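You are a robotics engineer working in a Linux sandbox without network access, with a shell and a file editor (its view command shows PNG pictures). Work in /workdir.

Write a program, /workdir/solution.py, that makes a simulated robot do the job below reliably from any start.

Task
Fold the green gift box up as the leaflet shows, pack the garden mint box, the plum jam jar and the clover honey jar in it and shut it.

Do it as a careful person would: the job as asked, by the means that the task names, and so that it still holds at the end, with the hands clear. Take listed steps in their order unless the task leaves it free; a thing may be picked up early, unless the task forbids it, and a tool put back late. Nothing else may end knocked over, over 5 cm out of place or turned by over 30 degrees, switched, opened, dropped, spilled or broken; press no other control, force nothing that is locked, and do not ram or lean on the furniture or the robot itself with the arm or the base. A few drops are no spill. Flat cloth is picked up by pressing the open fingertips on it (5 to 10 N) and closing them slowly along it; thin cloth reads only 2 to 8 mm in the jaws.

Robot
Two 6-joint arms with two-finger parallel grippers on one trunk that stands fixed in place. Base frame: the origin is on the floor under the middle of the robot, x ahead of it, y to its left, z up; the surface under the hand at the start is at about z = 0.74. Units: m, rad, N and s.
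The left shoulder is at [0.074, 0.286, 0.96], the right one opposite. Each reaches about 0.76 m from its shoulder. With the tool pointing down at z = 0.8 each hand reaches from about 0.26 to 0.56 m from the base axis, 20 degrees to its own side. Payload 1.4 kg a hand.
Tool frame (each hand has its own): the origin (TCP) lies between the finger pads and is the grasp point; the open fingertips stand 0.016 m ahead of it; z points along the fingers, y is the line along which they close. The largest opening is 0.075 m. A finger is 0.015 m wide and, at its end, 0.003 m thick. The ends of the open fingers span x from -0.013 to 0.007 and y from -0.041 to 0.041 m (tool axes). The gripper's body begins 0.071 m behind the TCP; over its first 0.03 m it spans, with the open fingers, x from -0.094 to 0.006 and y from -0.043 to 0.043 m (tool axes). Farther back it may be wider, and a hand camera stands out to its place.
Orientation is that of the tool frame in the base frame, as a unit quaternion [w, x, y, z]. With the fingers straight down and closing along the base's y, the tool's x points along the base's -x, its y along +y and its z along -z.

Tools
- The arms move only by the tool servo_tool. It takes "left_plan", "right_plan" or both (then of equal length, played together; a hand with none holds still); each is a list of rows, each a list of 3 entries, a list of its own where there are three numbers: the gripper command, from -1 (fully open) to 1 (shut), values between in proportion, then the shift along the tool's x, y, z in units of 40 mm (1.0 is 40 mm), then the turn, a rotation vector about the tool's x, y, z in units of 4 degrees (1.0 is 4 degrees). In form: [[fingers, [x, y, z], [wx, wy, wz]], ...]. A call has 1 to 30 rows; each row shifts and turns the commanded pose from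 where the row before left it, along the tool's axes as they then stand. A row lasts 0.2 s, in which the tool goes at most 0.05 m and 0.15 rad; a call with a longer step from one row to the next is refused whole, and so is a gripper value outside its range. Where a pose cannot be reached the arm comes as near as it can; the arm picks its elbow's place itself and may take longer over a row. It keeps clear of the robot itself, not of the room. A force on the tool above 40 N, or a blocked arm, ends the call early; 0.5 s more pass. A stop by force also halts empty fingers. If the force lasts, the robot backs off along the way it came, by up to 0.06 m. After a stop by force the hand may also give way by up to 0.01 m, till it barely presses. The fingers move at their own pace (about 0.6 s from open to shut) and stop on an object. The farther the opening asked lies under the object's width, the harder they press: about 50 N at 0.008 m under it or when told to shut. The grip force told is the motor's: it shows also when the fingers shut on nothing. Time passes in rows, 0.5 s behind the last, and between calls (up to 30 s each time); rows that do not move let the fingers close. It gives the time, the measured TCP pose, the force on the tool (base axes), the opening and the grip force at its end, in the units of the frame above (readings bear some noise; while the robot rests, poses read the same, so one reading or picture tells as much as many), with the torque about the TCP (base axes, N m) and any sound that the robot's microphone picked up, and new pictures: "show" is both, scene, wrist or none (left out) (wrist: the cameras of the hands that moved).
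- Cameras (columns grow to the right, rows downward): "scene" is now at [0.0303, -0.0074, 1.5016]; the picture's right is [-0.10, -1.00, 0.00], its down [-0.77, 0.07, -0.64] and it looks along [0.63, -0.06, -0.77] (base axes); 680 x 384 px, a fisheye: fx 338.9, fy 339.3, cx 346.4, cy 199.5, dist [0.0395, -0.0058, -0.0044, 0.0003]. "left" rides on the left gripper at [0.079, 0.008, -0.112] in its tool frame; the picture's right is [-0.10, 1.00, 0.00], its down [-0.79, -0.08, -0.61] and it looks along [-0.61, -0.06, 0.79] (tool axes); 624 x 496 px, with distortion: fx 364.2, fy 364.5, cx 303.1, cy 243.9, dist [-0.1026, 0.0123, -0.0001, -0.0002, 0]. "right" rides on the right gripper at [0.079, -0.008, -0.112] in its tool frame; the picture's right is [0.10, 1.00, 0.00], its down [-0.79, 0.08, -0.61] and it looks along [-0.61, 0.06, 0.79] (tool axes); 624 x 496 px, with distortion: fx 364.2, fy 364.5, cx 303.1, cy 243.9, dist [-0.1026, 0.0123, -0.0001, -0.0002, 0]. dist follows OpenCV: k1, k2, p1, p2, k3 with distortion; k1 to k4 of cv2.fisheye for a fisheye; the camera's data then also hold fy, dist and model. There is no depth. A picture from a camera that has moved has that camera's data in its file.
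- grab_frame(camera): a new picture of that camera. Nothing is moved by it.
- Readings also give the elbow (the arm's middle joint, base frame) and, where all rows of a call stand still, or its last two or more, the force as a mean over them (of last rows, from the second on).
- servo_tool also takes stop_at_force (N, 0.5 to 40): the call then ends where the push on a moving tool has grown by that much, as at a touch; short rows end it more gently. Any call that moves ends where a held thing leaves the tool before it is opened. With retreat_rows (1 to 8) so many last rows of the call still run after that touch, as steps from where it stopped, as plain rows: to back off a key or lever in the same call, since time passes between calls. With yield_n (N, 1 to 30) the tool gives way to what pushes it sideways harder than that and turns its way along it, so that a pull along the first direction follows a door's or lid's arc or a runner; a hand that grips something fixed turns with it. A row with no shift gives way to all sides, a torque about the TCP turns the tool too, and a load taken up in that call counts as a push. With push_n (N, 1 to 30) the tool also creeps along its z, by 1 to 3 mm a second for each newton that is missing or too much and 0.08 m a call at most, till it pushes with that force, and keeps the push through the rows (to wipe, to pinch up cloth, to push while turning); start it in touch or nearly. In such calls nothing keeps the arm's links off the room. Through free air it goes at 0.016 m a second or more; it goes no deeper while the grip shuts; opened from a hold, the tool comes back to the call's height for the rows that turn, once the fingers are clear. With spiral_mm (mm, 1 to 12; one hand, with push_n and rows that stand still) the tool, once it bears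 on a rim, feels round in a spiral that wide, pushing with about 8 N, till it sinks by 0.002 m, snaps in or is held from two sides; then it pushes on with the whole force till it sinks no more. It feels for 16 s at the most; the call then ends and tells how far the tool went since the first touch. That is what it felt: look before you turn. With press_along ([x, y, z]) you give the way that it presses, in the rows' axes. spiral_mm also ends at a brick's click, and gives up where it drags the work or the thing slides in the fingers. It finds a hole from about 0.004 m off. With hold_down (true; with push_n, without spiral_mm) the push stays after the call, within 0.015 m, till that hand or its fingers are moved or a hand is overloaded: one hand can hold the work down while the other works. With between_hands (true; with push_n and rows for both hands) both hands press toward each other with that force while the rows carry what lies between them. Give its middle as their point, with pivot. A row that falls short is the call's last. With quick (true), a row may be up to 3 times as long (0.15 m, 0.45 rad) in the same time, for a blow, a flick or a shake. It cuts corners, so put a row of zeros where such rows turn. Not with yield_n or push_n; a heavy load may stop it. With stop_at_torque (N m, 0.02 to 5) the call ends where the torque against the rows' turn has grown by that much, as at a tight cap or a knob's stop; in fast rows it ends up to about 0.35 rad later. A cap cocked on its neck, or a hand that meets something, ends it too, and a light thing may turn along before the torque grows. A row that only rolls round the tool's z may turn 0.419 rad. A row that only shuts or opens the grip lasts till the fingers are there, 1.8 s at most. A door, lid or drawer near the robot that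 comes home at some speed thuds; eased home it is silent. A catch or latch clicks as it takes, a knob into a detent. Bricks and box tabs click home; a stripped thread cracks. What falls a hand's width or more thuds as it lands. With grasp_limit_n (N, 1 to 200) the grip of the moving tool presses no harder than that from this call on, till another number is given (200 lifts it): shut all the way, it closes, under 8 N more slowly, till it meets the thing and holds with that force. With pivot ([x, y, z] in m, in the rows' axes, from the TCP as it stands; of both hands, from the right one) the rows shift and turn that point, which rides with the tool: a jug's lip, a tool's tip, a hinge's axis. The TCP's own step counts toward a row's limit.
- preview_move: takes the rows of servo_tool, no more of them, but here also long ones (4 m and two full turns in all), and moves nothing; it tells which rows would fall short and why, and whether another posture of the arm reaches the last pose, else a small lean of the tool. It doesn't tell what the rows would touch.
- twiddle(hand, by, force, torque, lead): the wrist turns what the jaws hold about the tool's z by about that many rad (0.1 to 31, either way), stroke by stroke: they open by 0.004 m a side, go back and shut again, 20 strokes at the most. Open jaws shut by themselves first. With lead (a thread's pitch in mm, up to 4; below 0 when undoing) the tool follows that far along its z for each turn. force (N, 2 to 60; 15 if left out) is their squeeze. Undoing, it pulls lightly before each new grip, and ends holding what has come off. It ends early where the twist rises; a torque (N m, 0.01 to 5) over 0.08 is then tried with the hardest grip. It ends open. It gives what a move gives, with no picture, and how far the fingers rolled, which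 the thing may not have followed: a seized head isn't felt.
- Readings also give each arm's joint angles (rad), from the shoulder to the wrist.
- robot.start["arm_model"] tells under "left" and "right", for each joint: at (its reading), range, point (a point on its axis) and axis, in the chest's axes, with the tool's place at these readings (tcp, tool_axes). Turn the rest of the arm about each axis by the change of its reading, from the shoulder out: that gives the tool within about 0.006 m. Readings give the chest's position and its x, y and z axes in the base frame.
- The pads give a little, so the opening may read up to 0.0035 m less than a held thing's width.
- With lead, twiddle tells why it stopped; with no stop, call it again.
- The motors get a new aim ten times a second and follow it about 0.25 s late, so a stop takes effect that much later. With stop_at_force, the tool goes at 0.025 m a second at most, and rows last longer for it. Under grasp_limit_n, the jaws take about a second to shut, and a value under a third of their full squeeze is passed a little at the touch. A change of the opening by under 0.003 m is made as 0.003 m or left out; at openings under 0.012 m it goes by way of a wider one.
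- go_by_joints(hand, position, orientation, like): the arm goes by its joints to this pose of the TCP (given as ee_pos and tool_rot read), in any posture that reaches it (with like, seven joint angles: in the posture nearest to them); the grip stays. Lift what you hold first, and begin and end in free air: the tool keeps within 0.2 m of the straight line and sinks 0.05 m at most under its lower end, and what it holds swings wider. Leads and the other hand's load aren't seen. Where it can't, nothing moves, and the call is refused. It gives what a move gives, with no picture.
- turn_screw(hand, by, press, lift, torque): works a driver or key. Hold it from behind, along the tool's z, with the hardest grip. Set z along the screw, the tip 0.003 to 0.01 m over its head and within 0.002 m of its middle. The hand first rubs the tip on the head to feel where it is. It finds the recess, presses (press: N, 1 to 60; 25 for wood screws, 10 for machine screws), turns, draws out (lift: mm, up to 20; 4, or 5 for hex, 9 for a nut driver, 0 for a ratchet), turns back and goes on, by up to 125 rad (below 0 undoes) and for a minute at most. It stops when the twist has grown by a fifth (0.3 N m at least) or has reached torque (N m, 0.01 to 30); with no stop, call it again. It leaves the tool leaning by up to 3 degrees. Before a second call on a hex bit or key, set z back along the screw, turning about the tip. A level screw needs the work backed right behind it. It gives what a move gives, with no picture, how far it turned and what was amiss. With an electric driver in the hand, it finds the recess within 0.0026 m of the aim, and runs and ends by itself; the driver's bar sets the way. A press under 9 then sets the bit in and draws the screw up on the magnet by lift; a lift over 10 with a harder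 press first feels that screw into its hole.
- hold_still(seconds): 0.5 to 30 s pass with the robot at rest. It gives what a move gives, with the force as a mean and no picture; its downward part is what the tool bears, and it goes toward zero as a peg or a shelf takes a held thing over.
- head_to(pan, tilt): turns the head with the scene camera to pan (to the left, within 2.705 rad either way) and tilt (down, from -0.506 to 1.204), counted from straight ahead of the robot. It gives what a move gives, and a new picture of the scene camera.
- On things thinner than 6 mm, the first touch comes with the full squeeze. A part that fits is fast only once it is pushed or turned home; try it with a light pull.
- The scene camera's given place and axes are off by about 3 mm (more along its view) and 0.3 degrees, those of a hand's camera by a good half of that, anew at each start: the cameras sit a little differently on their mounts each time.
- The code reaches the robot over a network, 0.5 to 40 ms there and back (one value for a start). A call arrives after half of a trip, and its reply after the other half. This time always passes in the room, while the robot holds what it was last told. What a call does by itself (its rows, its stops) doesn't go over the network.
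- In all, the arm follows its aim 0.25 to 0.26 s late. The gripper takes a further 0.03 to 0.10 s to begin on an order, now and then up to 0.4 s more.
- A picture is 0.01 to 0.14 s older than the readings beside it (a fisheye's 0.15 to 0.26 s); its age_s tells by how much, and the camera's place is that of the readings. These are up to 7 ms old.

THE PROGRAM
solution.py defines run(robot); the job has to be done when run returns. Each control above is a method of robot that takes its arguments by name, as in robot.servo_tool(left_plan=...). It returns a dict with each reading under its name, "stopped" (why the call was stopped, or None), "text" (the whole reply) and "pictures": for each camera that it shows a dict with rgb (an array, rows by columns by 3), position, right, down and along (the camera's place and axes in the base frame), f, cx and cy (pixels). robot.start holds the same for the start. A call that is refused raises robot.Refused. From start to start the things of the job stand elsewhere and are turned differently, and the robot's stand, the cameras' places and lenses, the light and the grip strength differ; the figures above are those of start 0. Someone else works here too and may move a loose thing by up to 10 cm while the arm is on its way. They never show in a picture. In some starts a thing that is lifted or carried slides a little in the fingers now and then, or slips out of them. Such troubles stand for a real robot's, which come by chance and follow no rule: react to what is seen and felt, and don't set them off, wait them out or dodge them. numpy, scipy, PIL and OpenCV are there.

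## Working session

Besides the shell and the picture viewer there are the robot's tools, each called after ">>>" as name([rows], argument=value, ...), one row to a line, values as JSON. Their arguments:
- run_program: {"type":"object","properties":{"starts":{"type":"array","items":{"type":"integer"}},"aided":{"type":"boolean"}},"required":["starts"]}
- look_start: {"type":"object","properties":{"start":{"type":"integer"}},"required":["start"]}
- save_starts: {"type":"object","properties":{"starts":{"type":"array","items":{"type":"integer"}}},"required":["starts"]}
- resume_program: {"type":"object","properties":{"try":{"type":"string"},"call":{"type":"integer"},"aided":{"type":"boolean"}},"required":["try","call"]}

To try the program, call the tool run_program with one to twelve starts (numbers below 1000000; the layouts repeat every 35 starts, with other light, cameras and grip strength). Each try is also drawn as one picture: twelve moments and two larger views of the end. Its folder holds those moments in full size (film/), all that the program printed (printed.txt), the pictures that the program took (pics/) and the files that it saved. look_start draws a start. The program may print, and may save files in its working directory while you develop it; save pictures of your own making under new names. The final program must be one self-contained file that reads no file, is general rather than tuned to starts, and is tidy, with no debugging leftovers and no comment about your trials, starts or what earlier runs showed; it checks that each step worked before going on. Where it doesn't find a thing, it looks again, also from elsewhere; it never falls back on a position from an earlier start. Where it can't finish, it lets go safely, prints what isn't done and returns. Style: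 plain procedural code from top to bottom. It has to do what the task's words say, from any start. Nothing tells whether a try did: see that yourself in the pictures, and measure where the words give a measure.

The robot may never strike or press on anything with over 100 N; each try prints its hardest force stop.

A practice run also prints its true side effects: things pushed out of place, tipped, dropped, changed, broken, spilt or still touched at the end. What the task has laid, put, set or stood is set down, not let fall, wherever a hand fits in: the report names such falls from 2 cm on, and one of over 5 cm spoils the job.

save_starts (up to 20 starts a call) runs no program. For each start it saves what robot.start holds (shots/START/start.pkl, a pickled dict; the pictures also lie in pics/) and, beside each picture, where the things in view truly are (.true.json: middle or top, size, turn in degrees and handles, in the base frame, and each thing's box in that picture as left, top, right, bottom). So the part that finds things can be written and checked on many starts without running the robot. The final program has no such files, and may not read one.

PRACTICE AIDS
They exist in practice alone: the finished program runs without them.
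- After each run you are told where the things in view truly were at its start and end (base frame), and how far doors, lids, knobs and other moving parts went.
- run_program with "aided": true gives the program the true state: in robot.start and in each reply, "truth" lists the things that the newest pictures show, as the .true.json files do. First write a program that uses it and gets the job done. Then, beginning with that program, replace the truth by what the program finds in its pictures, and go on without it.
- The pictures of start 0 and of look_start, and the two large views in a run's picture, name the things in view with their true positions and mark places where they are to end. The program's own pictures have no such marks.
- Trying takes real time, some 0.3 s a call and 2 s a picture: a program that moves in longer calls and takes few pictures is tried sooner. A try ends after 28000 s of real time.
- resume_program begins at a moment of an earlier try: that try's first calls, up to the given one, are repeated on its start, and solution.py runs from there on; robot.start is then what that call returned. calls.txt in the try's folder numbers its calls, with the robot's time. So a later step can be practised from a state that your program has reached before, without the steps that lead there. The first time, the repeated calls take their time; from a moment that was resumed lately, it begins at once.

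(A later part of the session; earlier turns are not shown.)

```bash
cd /workdir/dev && ls -la && cat arm.py
```

```text
total 226768
drwxr-xr-x 3 agent agent      4096 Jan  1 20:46 .
drwxr-xr-x 8 agent agent      4096 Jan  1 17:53 ..
-rw-r--r-- 1 agent agent      9466 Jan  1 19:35 arm.py
-rw-r--r-- 1 agent agent      4040 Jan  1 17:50 ba.py
-rw-r--r-- 1 agent agent      4818 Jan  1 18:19 base.py
-rw-r--r-- 1 agent agent      4578 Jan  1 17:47 blank0.py
-rw-r--r-- 1 agent agent      1359 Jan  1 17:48 blank1.py
-rw-r--r-- 1 agent agent 113598490 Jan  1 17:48 cal.pkl
-rw-r--r-- 1 agent agent 115102539 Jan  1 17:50 cal2.pkl
-rw-r--r-- 1 agent agent       963 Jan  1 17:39 cam.py
-rw-r--r-- 1 agent agent      2739 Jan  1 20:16 chk.py
-rw-r--r-- 1 agent agent      3360 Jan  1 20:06 dbg.py
-rw-r--r-- 1 agent agent      1382 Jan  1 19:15 e12.py
-rw-r--r-- 1 agent agent      1175 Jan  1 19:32 e13.py
-rw-r--r-- 1 agent agent      1326 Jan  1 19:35 e14.py
-rw-r--r-- 1 agent agent      1283 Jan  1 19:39 e15.py
-rw-r--r-- 1 agent agent       770 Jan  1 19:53 e16.py
-rw-r--r-- 1 agent agent       237 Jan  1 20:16 e17.py
-rw-r--r-- 1 agent agent       899 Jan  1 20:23 e18.py
-rw-r--r-- 1 agent agent       563 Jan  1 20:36 e19.py
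-rw-r--r-- 1 agent agent       751 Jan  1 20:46 e20.py
-rw-r--r-- 1 agent agent      9439 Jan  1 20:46 fold.py
-rw-r--r-- 1 agent agent      1873 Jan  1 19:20 g1.py
-rw-r--r-- 1 agent agent       916 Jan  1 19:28 g2.py
-rw-r--r-- 1 agent agent       808 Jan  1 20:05 g3.py
-rw-r--r-- 1 agent agent       982 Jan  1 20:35 g4.py
-rw-r--r-- 1 agent agent       787 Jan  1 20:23 g5.py
-rw-r--r-- 1 agent agent       389 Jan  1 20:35 g6.py
-rw-r--r-- 1 agent agent      3948 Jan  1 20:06 geo.py
-rw-r--r-- 1 agent agent      1285 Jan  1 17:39 kin.py
-rw-r--r-- 1 agent agent      1875 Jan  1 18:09 lay.py
-rw-r--r-- 1 agent agent       317 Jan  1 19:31 lg.py
-rw-r--r-- 1 agent agent     48109 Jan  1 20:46 log.pkl
-rw-r--r-- 1 agent agent      8111 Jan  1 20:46 marks.pkl
-rwxr-xr-x 1 agent agent       722 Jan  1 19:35 mk
-rw-r--r-- 1 agent agent      7229 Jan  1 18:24 motion.py
drwxr-xr-x 2 agent agent      4096 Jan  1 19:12 old
-rw-r--r-- 1 agent agent   1372778 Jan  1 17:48 ortho.png
-rw-r--r-- 1 agent agent      2412 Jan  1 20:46 out.txt
-rwxr-xr-x 1 agent agent       187 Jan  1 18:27 pr
-rw-r--r-- 1 agent agent     39968 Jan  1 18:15 pvx.pkl
-rw-r--r-- 1 agent agent      1213 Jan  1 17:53 sh.py
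-rw-r--r-- 1 agent agent     95191 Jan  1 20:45 t.jpg
-rw-r--r-- 1 agent agent    133835 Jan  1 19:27 t.png
-rw-r--r-- 1 agent agent   1600289 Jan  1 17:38 t2.png
-rw-r--r-- 1 agent agent      2018 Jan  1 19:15 vis.py
import numpy as np
import cv2
from scipy.spatial.transform import Rotation

# ---------------------------------------------------------------- geometry

def turn(axis, degrees):
    return Rotation.from_rotvec(np.radians(degrees) * np.array(axis, float)).as_matrix()
def from_vector(v):
    return cv2.Rodrigues(np.asarray(v, float))[0]
def to_vector(R):
    return Rotation.from_matrix(R).as_rotvec()
def rx(a):
    return np.array([[1, 0, 0], [0, np.cos(a), -np.sin(a)], [0, np.sin(a), np.cos(a)]])
def ry(a):
    return np.array([[np.cos(a), 0, np.sin(a)], [0, 1, 0], [-np.sin(a), 0, np.cos(a)]])
def rz(a):
    return np.array([[np.cos(a), -np.sin(a), 0], [np.sin(a), np.cos(a), 0], [0, 0, 1]])
def cos(degrees):
    return np.cos(np.radians(degrees))
def sin(degrees):
    return np.sin(np.radians(degrees))
def vec(*v):
    return np.array(v, float)

# ---------------------------------------------------------------- arms
SIDE = {'left': 1, 'right': -1}
Q_LOW = vec(-2.58, -1.535, 0.035, -1.535, -1.535, -2.059)
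Q_HIGH = vec(2.58, 2.059, 3.054, 1.535, 1.535, 2.059)
STIFFNESS = vec(80, 80, 80, 20, 10, 10)
FLANGE = vec(0.044, 0, 0.1663)
TIP = vec(0, 0, 0.016)
S = {}

def shoulder(h):
    return vec(0.06, 0.3 * SIDE[h], 0.96)
def frames(h, q):
    R = rz(q[0])
    points, axes = [shoulder(h)], [R[:, 2]]
    p = points[0] + R @ [0.02, 0, 0]
    for j, link in ((1, [0, 0, 0.264]), (2, [-0.06, 0, 0.245]), (3, [0, 0, 0.074])):
        points.append(p); axes.append(R[:, 1])
        R = R @ ry(q[j]); p = p + R @ link
    points += [p, p]
    axes.append(R[:, 0]); R = R @ rx(q[4]); axes.append(R[:, 2])
    return np.array(points), np.array(axes), R @ rz(q[5])
def fk(h, q):
    points, _, R = frames(h, q)
    return points[5] + R @ FLANGE, R
def ik(h, p, R):
    w = p - R @ FLANGE - shoulder(h)
    q1 = np.arctan2(w[1], w[0])
    M = rz(-q1) @ R
    phi = np.arctan2(M[0, 2], M[2, 2]) % (2 * np.pi)
    r, z = np.hypot(w[0], w[1]) - 0.02 - 0.074 * np.sin(phi), w[2] - 0.074 * np.cos(phi)
    a, b = 0.264, np.hypot(0.06, 0.245)
    c = (r * r + z * z - a * a - b * b) / (2 * a * b)
    e = np.arccos(np.clip(c, -1, 1))
    q2 = np.arctan2(r, z) - np.arctan2(b * np.sin(e), a + b * np.cos(e))
    q3 = e + np.arctan2(0.06, 0.245)
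    q = vec(q1, q2, q3, phi - q2 - q3, np.arcsin(np.clip(-M[1, 2], -1, 1)), np.arctan2(M[1, 0], M[1, 1]))
    return q, min(np.min(q - Q_LOW), np.min(Q_HIGH - q), (1 - c) * 3)
def gravity(h, q):
    P, A, R = frames(h, q)
    centres = np.array([(P[1] + P[2]) / 2, (P[2] + P[3]) / 2, (P[3] + P[5]) / 2, P[5], P[5] + R @ [0.005, 0, 0.09]])
    weights = vec(1.47, 0.98, 0.47, 0.4, 0.55) * 9.81
    torque = np.zeros(6)
    for j in range(1, 6):
        d = weights[j - 1:] @ (centres[j - 1:] - P[j])
        torque[j] = d[0] * A[j, 1] - d[1] * A[j, 0]
    return torque
def joint_error(h, q, cal):
    g = gravity(h, q)
    return cal['offset'] + cal['sag'] * g + cal['play'] * np.tanh(g / 0.1)
def true_pose(h, q, cal=None):
    cal = cal or S[h]['cal']
    p, R = fk(h, q + joint_error(h, q, cal))
    Q = from_vector(cal['mount'][3:])
    return Q @ (p - shoulder(h)) + shoulder(h) + cal['mount'][:3], Q @ R
def reading_for(h, p, R):
    cal = S[h]['cal']
    Q = from_vector(cal['mount'][3:])
    q, margin = ik(h, Q.T @ (p - shoulder(h) - cal['mount'][:3]) + shoulder(h), Q.T @ R)
    q = q - joint_error(h, q, cal)
    return q, min(margin + 0.03, np.min(q - Q_LOW), np.min(Q_HIGH - q))
def friction(h, q):
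    g = gravity(h, q)[1]
    return vec(0.55, 0.6 + 0.18 * abs(g), 1.39, 0.43, 0.19, 0.16) / STIFFNESS, vec(0, -0.04 * g, -0.19, 0, 0, 0) / STIFFNESS
def read(reply):
    for h in SIDE:
        a, s = reply[h + '_joint angles'], -SIDE[h]
        S[h]['q'] = vec(s * a[0], a[1], a[3], a[4], s * (a[5] - np.pi / 2), s * a[6])
        S[h]['force'] = vec(*reply.get(h + '_mean force', reply[h + '_wrist_force']))
        S[h]['width'] = reply[h + '_width'] * 1000
        S[h]['grip'] = reply[h + '_gripper_force']
    S['reply'] = reply
    return reply

# ---------------------------------------------------------------- poses in the box's frame (mm)
def world(p):
    return S['box'][0] + S['box'][1] @ np.asarray(p, float) / 1000
def local(p):
    return (np.asarray(p) - S['box'][0]) @ S['box'][1] * 1000
def hand(camera, toward=0, lean=0):
    """fingers down, the camera toward one azimuth, then leaned over toward another"""
    return turn([-sin(toward), cos(toward), 0], lean) @ rz(np.radians(camera)) @ np.diag([1.0, -1, -1])
def pose(p, R, width=None, force=(0, 0, 0)):
    Q = S['box'][1]
    return world(p), Q @ R, width, Q @ vec(*force)
def tip(h):
    p, R = true_pose(h, S[h]['q'])
    return p + R @ TIP, R
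def target(h, p, R):
    q, margin = reading_for(h, p - R @ TIP, R)
    if margin < 0:
        print('UNREACHABLE', h, local(p).round(), q.round(2))
    return q

def send(plans, **options):
    n = max(len(plan) for plan in plans.values())
    for i in range(0, n, 30):
        rows = {}
        for h, plan in plans.items():
            p, R = fk(h, S[h]['command'])
            rows[h + '_plan'] = []
            for q, width in (plan + [plan[-1]] * n)[i:min(n, i + 30)]:
                p2, R2 = fk(h, q)
                rows[h + '_plan'].append([float(np.clip(1 - width / 37.5, -1, 1)), (R.T @ (p2 - p) / 0.04).tolist(), (to_vector(R.T @ R2) / np.radians(4)).tolist()])
                p, R = p2, R2
                S[h]['command'], S[h]['opening'] = q, width
        reply = read(S['robot'].servo_tool(**rows, **options))
        if reply['stopped'] or 'out of reach' in reply['text']:
            raise RuntimeError(str(reply['stopped']) + ' '.join(l for l in reply['text'].split('\n') if 'reach' in l))
def steps(h, q0, q1, width):
    """rows that take the command from q0 to q1, none longer than a row may be"""
    n = 1
    while True:
        qs = [q0 + (q1 - q0) * i / n for i in range(n + 1)]
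        ps = [fk(h, q) for q in qs]
        over = max(max(np.linalg.norm(a[0] - b[0]) / 0.047, np.linalg.norm(to_vector(a[1].T @ b[1])) / 0.143) for a, b in zip(ps, ps[1:]))
        if over <= 1:
            return [(q, width) for q in qs[1:]]
        n = int(np.ceil(n * over))
def command_for(h, point, force):
    """the joint command that holds the present target against friction and gives this push"""
    arm = S[h]
    P, A, _ = frames(h, arm['target'])
    dead, bias = friction(h, arm['target'])
    lead = arm['way'] * dead + bias + arm['trim'] + np.cross(A, point - P) @ force / STIFFNESS
    return np.clip(arm['target'] + lead, Q_LOW, Q_HIGH)
def plan(h, keys, speed):
    arm = S[h]
    p0, R0, w0, F0 = arm['aim']
    command, at, rows = arm['command'], arm['q'].copy(), []
    for p, R, w, F in keys:
        w = w0 if w is None else w
        v = to_vector(R0.T @ R)
        n = int(np.ceil(max(1, np.linalg.norm(p - p0) * 5000 / speed, np.linalg.norm(v) / min(0.11, speed / 800), np.linalg.norm(F - F0) / 5)))
        for t in np.arange(1, n + 1) / n:
            point, force = p0 + (p - p0) * t, F0 + (F - F0) * t
            q = target(h, point, R0 @ from_vector(v * t))
            if force.any():
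                arm['way'], at = np.tanh((q - arm['target']) / 0.004), q
                arm['trim'] = arm['trim'] * 0.8
            else:
                moves = np.abs(q - at) > 0.002
                way = np.where(moves, np.sign(q - at), arm['way'])
                arm['trim'] = np.where(way == arm['way'], arm['trim'] * 0.9, 0)
                arm['way'], at = way, np.where(moves, q, at)
            arm['target'] = q
            new = command_for(h, point, force)
            rows += steps(h, command, new, w if w == 0 else w0 + (w - w0) * t)
            command = new
        p0, R0, w0, F0 = p, R, w, F
    arm['aim'] = p0, R0, w0, F0
    return rows
def move(h, keys, speed=120, rest=1, **options):
    rows = plan(h, keys, speed)
    send({h: rows + rows[-1:] * rest}, **options)
def move_both(left, right, speed=120, rest=1, **options):
    plans = {'left': plan('left', left, speed), 'right': plan('right', right, speed)}
    n = max(len(rows) for rows in plans.values()) + rest
    send({h: rows + rows[-1:] * (n - len(rows)) for h, rows in plans.items()}, **options)
def travel(h, key):
    arm = S[h]
    p, R, w, F = key
    w = arm['opening'] if w is None else w
    q = target(h, p, R)
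    arm.update(aim=(p, R, w, F), target=q, way=np.sign(q - arm['q']), trim=np.zeros(6))
    rows = steps(h, arm['command'], command_for(h, p, F), w)
    send({h: rows + rows[-1:]})
def settle(h, within=1.5, tries=3):
    arm = S[h]
    for _ in range(tries):
        if np.linalg.norm(tip(h)[0] - arm['aim'][0]) * 1000 < within:
            return
        error = arm['target'] - arm['q']
        way = np.where(np.abs(error) > 0.0015, np.sign(error), arm['way'])
        arm['trim'] = np.clip(np.where(way * arm['way'] > 0, arm['trim'] + error, 0), -0.06, 0.06)
        arm['way'] = way
        rows = steps(h, arm['command'], command_for(h, arm['aim'][0], arm['aim'][3]), arm['opening'])
        send({h: rows + rows[-1:]})
def wait(seconds):
    read(S['robot'].hold_still(seconds=seconds))
def begin(robot):
    S.update(robot=robot, left={}, right={})
    read(robot.start)
    for h in SIDE:
        S[h].update(command=S[h]['q'], target=S[h]['q'], opening=75, way=np.zeros(6), trim=np.zeros(6),
                    cal=dict(offset=np.zeros(6), sag=np.zeros(6), play=np.zeros(6), mount=np.zeros(6)))
        S[h]['aim'] = (*tip(h), 75, np.zeros(3))
```

```bash
cd /workdir/dev && cat fold.py && cat vis.py
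```

```text
# ---------------------------------------------------------------- folding
def pinch(h, crease, out, length, R, tilt, inside=7):
    o = vec(cos(out), sin(out), 0)
    start = min(75, length + inside + 7)
    def key(d, angle, z=3, gap=start, width=start, press=0):
        T = turn([-o[1], o[0], 0], -angle)
        return pose(vec(*crease, z) - o * d + T @ (o * gap / 2 + [0, 0, 7 * max(0, -R[2, 0])]), T @ R, width, (0, 0, -press))
    travel(h, key(inside, -3, 70))
    move(h, [key(inside, -3, 14)])
    settle(h); where(h,'hover')
    move(h, [key(inside, -3, press=18)], speed=30); where(h,'press')
    d = start / 2 - (local(tip(h)[0]) - vec(*crease, 0)) @ o
    move(h, [key(d, -3, gap=length + d, width=0, press=18)], rest=5, grasp_limit_n=14); where(h,'squeeze')
    gap = S[h]['width'] + 2
    move(h, [key(d, a, gap=gap - 2 * sin(a), width=0, press=18) for a in np.linspace(2, tilt, 10)], speed=60, rest=2, grasp_limit_n=8); where(h,'tilt')
    move(h, [key(d, a, gap=gap, width=0, press=18) for a in np.linspace(tilt, tilt * 0.5, 4)], speed=80, rest=0)
    move(h, [key(d, tilt * 0.5, gap=75, width=75, press=8)], rest=2, grasp_limit_n=200)
    move(h, [key(d, tilt * 0.4, 25, 75, 75), key(d, 0, 90, 75, 75)])
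def hold(h, p, R, press=25):
    travel(h, pose(vec(*p, 90) - R[:, 2] * [40, 40, 0], R, 0))
    move(h, [pose((*p, 16), R)])
    settle(h, 2.5)
    move(h, [pose((*p, 4), R, 0, (0, 0, -press))], speed=30); where(h,'hold')
def let_go(h, height=90):
    p, R, w, F = S[h]['aim']
    move(h, [(p, R, w, F * 0), (p + [0, 0, 0.02], R, w, F * 0), (p + [0, 0, height / 1000] - R[:, 2] * [0.05, 0.05, 0], R, w, F * 0)])
def finger(p, R, width, which, force=(0, 0, 0)):
    """the pose that puts the straight edge of one fingertip (the one on the side 'which') at p"""
    return pose(vec(*p) - R @ [7, np.sign(R[:, 1] @ which) * width / 2, 0], R, width, force)
def behind(wall, x, angle, r):
    """a point on the outer face of the front (-1) or back (+1) wall"""
    return vec(x, wall * (59 + r * cos(angle) + 1.5 * sin(angle)), 1.5 + r * sin(angle) - 1.5 * cos(angle))
def spring(wall, angle, r):
    """the push that the crease of that wall takes"""
    return vec(0, -wall * sin(angle), cos(angle)) * (100 + 1.6 * angle) / r
def under_lid(angle, r, toward, lean, roll=0, width=75, x=-68, push=1):
    R = hand(toward + 90, toward, lean) @ turn([0, 0, 1], roll)
    return finger(behind(1, x, angle, r), R, width, [0, 0, -1], spring(1, angle, r) * push)
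def raise_lid():
    travel('left', under_lid(30, 130, 205, 65, x=-175, push=0))
    move('left', [under_lid(4, 117, 205, 65, x=-160, push=0)])
    settle('left'); where('left','hover')
    move('left', [under_lid(4, 117, 205, 65, x=-110, push=0), under_lid(5, 117, 203, 66, push=0.5)], speed=60, rest=0)
    move('left', [under_lid(*k) for k in ((15, 110, 200, 74), (30, 82, 195, 76, 8), (50, 76, 192, 78, 20), (75, 76, 190, 78, 35), (98, 76, 186, 78, 45))], speed=70); truth()
    wait(2)
    move('left', [under_lid(60, 76, 192, 78, 20, push=0), under_lid(28, 80, 196, 74, 5, push=0), under_lid(28, 80, 203, 70, 5, x=-160, push=0)])
def overfold_back(top):
    move('left', [under_lid(26, 84, 195, 65, width=0, x=-160, push=0)], rest=2)
    move('left', [under_lid(26, 84, 190, 66, width=0, push=0)] + [under_lid(*k, width=0) for k in
         ((50, 76, 180, 70), (80, 74, 175, 65), (110, 74, 170, 58), (125, 72, 170, 55), (top, 72, 170, 50))], speed=80)
    settle('left', 2, 3); where('left'); truth(('scene','right'))
    wait(10)
    move('left', [under_lid(*k, width=0, push=0) for k in ((115, 74, 170, 56), (90, 74, 175, 62), (65, 74, 180, 68))] + [under_lid(65, 74, 190, 60, width=0, x=-170, push=0)])
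def on_front(angle, r, width, lean, force=(0, 0, 0), shift=(0, 0, 0)):
    return finger(behind(-1, 14, angle, r) + shift, turn([1, 0, 0], lean) @ hand(180, 180, 43), width, [0, -1, 0], force)
def brace(h, force):
    p, R, w, F = S[h]['aim']
    move(h, [(p, R, w, S['box'][1] @ vec(*force))], rest=0)
def overfold_front(top):
    travel('left', pose((-170, -60, 130), hand(200, 200, 30), 75))
    travel('left', on_front(21, 62.6, 75, 4, shift=(0, -7, 60)))
    move('left', [on_front(21, 62.6, 75, 4, shift=(0, -7, -17))]); settle('left')
    brace('right', (0, -3, -30))
    move('left', [on_front(21, 62.6, 75, 4, (0, 4, 0), (0, 0, -17))], speed=40)
    move('left', [on_front(a, 62.6, 75, lean, (0, 3.5, 1.5), (0, 0, -d)) for a, lean, d in ((35, 6, 17), (50, 9, 16), (65, 13, 14))], speed=50)
    move('left', [on_front(85, 62.6, 60, 17, (0, 4, 1), (0, 0, -10))], speed=50); where('left','80')
    move('left', [on_front(a, 54, 45, lean, spring(-1, a, 54)) for a, lean in ((100, 22), (120, 26), (135, 28), (top, 28))], speed=70)
    settle('left', 2, 3); where('left'); truth(('scene','right'))
    wait(10)
    brace('right', (0, 0, -25))
    move('left', [on_front(a, 50, 50, lean) for a, lean in ((120, 26), (95, 20), (70, 12))] + [on_front(70, 50, 50, 10, shift=(0, 0, 50))])
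def own(h, R):
    """an orientation meant for the right side of the box, as the hand h needs it on its own side"""
    return R if h == 'right' else np.diag([-1, 1, 1]) @ R @ np.diag([1, -1, 1])
def across(h, v):
    return vec(*v) * [-SIDE[h], 1, 1]
def on_wall(h, angle, r, width, press=0):
    return pose(across(h, behind(-1, 58, angle, r) + [0, 1.5, 0]), own(h, turn([1, 0, 0], 90 - angle) @ hand(0, 0, 32)), width, (0, 0, -press))
def grip_front(h, angle=85):
    travel(h, on_wall(h, angle, 110, 40))
    move(h, [on_wall(h, angle, 38, 36)])
    settle(h)
    move(h, [on_wall(h, angle, 38, 0)], rest=5, grasp_limit_n=25)
    move(h, [on_wall(h, angle, 38, 0, 14)]); where(h, 'grip')
def on_lid(h, angle, width, out=0, press=0):
    return pose(across(h, behind(1, 79 + out, angle, 128) - [0, 1.5, 0]), own(h, turn([1, 0, 0], angle - 90) @ hand(0, 0, 60)), width, (0, 0, -press))
def grip_lid(h, angle):
    travel(h, on_lid(h, angle, 75, 110))
    move(h, [on_lid(h, angle, 75)])
    settle(h)
    move(h, [on_lid(h, angle, 0)], rest=6, grasp_limit_n=25); where(h, 'lid')
def release_lid(h):
    p, R, w, F = S[h]['aim']
    move(h, [(p, R, 60, F * 0)], rest=3, grasp_limit_n=200)
    move(h, [(p + S['box'][1] @ across(h, (0.1, 0, 0)), R, 60, F * 0)])
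def release(h, height=80):
    p, R, w, F = S[h]['aim']
    move(h, [(p, R, w, F * 0)], rest=0)
    move(h, [(p, R, 30, F * 0)], rest=2, grasp_limit_n=200)
    move(h, [(p + [0, 0, height / 1000], R, 30, F * 0)])
def on_ear(h, wall, angle, r=42, push=1, gap=0, lift=0):
    along, normal = vec(cos(angle), -wall * sin(angle), 0), vec(sin(angle), wall * cos(angle), 0)
    p = vec(94.9, 0, 24 + lift) + along * r + normal * (6 + gap)
    p = turn([wall, 0, 0], -5 if wall < 0 else -14) @ p + [0, wall * 59, 1.5]
    if wall < 0:
        R = hand(-12, -8, 40)
    else:
        R = hand(np.interp(angle, [20, 115], [-104, -112]), np.interp(angle, [20, 70, 115], [5, -18, -26]), np.interp(angle, [20, 70], [45, 52]))
    force = -normal * 100 / r
    return pose(across(h, p), own(h, R), 0, across(h, force * push))
def fold_ear(h, wall, top):
    if wall < 0:
        travel(h, on_ear(h, wall, 0, 45, 0, 28, 60))
        move(h, [on_ear(h, wall, 0, 42, 0, 24)], rest=0)
    else:
        travel(h, on_ear(h, wall, 0, 80, 0, -20, 25))
        move(h, [on_ear(h, wall, 0, 72, 0, 16), on_ear(h, wall, 0, 42, 0, 16)]); settle(h, 2.5)
    move(h, [on_ear(h, wall, a) for a in np.linspace(0, top, 10)], speed=70)
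    settle(h, 2.5, 2); where(h); truth(('scene', h))
    wait(4)
    move(h, [on_ear(h, wall, a, push=0) for a in (105, 85, 65)] + [on_ear(h, wall, 55, 50, 0, 25, 25)])
def on_inner(h, outer, inner, r=45):
    """a point on the outside of a side's inner wall, and the direction into it"""
    top = max(0, min(inner / 2, inner - 22))
    R, t = folded({'right outer': outer, 'right top': top, 'right inner': inner - top})['right inner']
    return R @ [168.2 + r, -12, 0] + t, R[:, 2]
def side_key(h, p, lean, width, force=(0, 0, 0), pitch=30):
    R = turn([0, 1, 0], lean) @ hand(-90, -90, pitch)
    return finger(across(h, p), own(h, R), width, across(h, [-1, 0, 0]), across(h, force))
def roll_side(h):
    other = 'left' if h == 'right' else 'right'
    edge = on_inner(h, 0, 22, 60.3)[0]
    travel(h, side_key(h, edge + [14, 0, 70], 32, 0))
    move(h, [side_key(h, edge + [14, 0, -17], 32, 0)]); settle(h); where(h, 'down')
    keys = [side_key(h, on_inner(h, o, i, 60.3)[0] + [2, 0, -18], 32, 0, (-4, 0, 0)) for o, i in ((0, 22), (1, 40), (4, 55), (14, 66))]
    move(h, keys, speed=50); where(h, 'ride'); truth(('scene', h))
    for group in (((30, 70, 32, 20), (50, 72, 32, 72)), ((72, 76, 30, 72), (90, 86, 24, 60)), ((90, 110, 14, 54), (90, 130, 6, 42)), ((90, 150, 0, 30),)):
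        keys = []
        for outer, inner, lean, width in group:
            p, n = on_inner(h, outer, inner, 43)
            keys.append(side_key(h, p - 3 * n, lean, width, 3.3 * n if outer < 90 else (-1, 0, -3.3)))
        move(h, keys, speed=50, grasp_limit_n=15); where(h, 'roll'); truth(('scene', h))
        if inner == 86:
            move(other, [on_lid(other, 92, 0, press=4)], speed=60); settle(other); where(other); truth()
    move(h, [side_key(h, (95, -12, 18), 0, 0)], speed=30, rest=5, grasp_limit_n=25); where(h, 'squeeze'); truth(('scene', h))
    move(h, [side_key(h, (80, -12, 20), 0, 30)], rest=4, grasp_limit_n=200)
    move(h, [side_key(h, (80, -12, 90), 0, 30)]); truth(('scene', h))

# ---------------------------------------------------------------- the box (mm: x right, y toward the lid)
CARD = 3.0
def mirrored(half):
    return half + [(-x, y) for x, y in half[::-1]]
# name: parent, a point of the crease, azimuth in which the panel lies from it, outline in the flat blank
PANELS = {'base': (None, (0, 0), 0, mirrored([(98.3, -59), (98.3, 59)])),
          'front': ('base', (0, -59), -90, mirrored([(10, -121.6), (94.9, -121.6), (94.9, -59)])),
          'back': ('base', (0, 59), 90, mirrored([(94.9, 59), (94.9, 122)])),
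          'lid': ('back', (0, 122), 90, mirrored([(87.1, 122), (87.1, 236.4)])),
          'tuck': ('lid', (0, 236.4), 90, mirrored([(82.5, 236.4), (81.6, 277), (75.3, 287), (64, 292.7)]))}
for side, s in SIDE.items():
    EAR = [(94.9, 63), (146, 64), (149.4, 68), (149.4, 103.7), (125, 117.3), (94.9, 120.7)]
    for name, parent, crease, outline in (
            ('front ear', 'front', 94.9, [(x, -y) for x, y in EAR]),
            ('back ear', 'back', 94.9, EAR),
            ('outer', 'base', 98.3, [(98.3, -61.5), (161.3, -61.5), (161.3, 61.5), (98.3, 61.5)]),
            ('top', side + ' outer', 161.3, [(161.3, -56.4), (168.2, -56.4), (168.2, 56.4), (161.3, 56.4)]),
            ('inner', side + ' top', 168.2, [(168.2, -56.4), (228.5, -53), (228.5, 53), (168.2, 56.4)]),
            ('wing', 'lid', 87.1, [(87.1, 123.4), (105.7, 131), (118.3, 141.5), (131.7, 158.5), (140.5, 174), (140.4, 210.5), (87.1, 230)])):
        PANELS[side + ' ' + name] = (parent, (-s * crease, 0), 90 + 90 * s, [(-s * x, y) for x, y in outline])

def folded(angles):
    """for each panel the turn and shift that take it from the flat blank to its place"""
    placed = {'base': (np.eye(3), np.zeros(3))}
    for name, (parent, crease, out, _) in PANELS.items():
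        if parent:
            R, t = placed[parent]
            F, c = turn([sin(out), -cos(out), 0], angles.get(name, 0)), vec(*crease, CARD / 2)
            placed[name] = R @ F, t + R @ (c - F @ c)
    return placed
```

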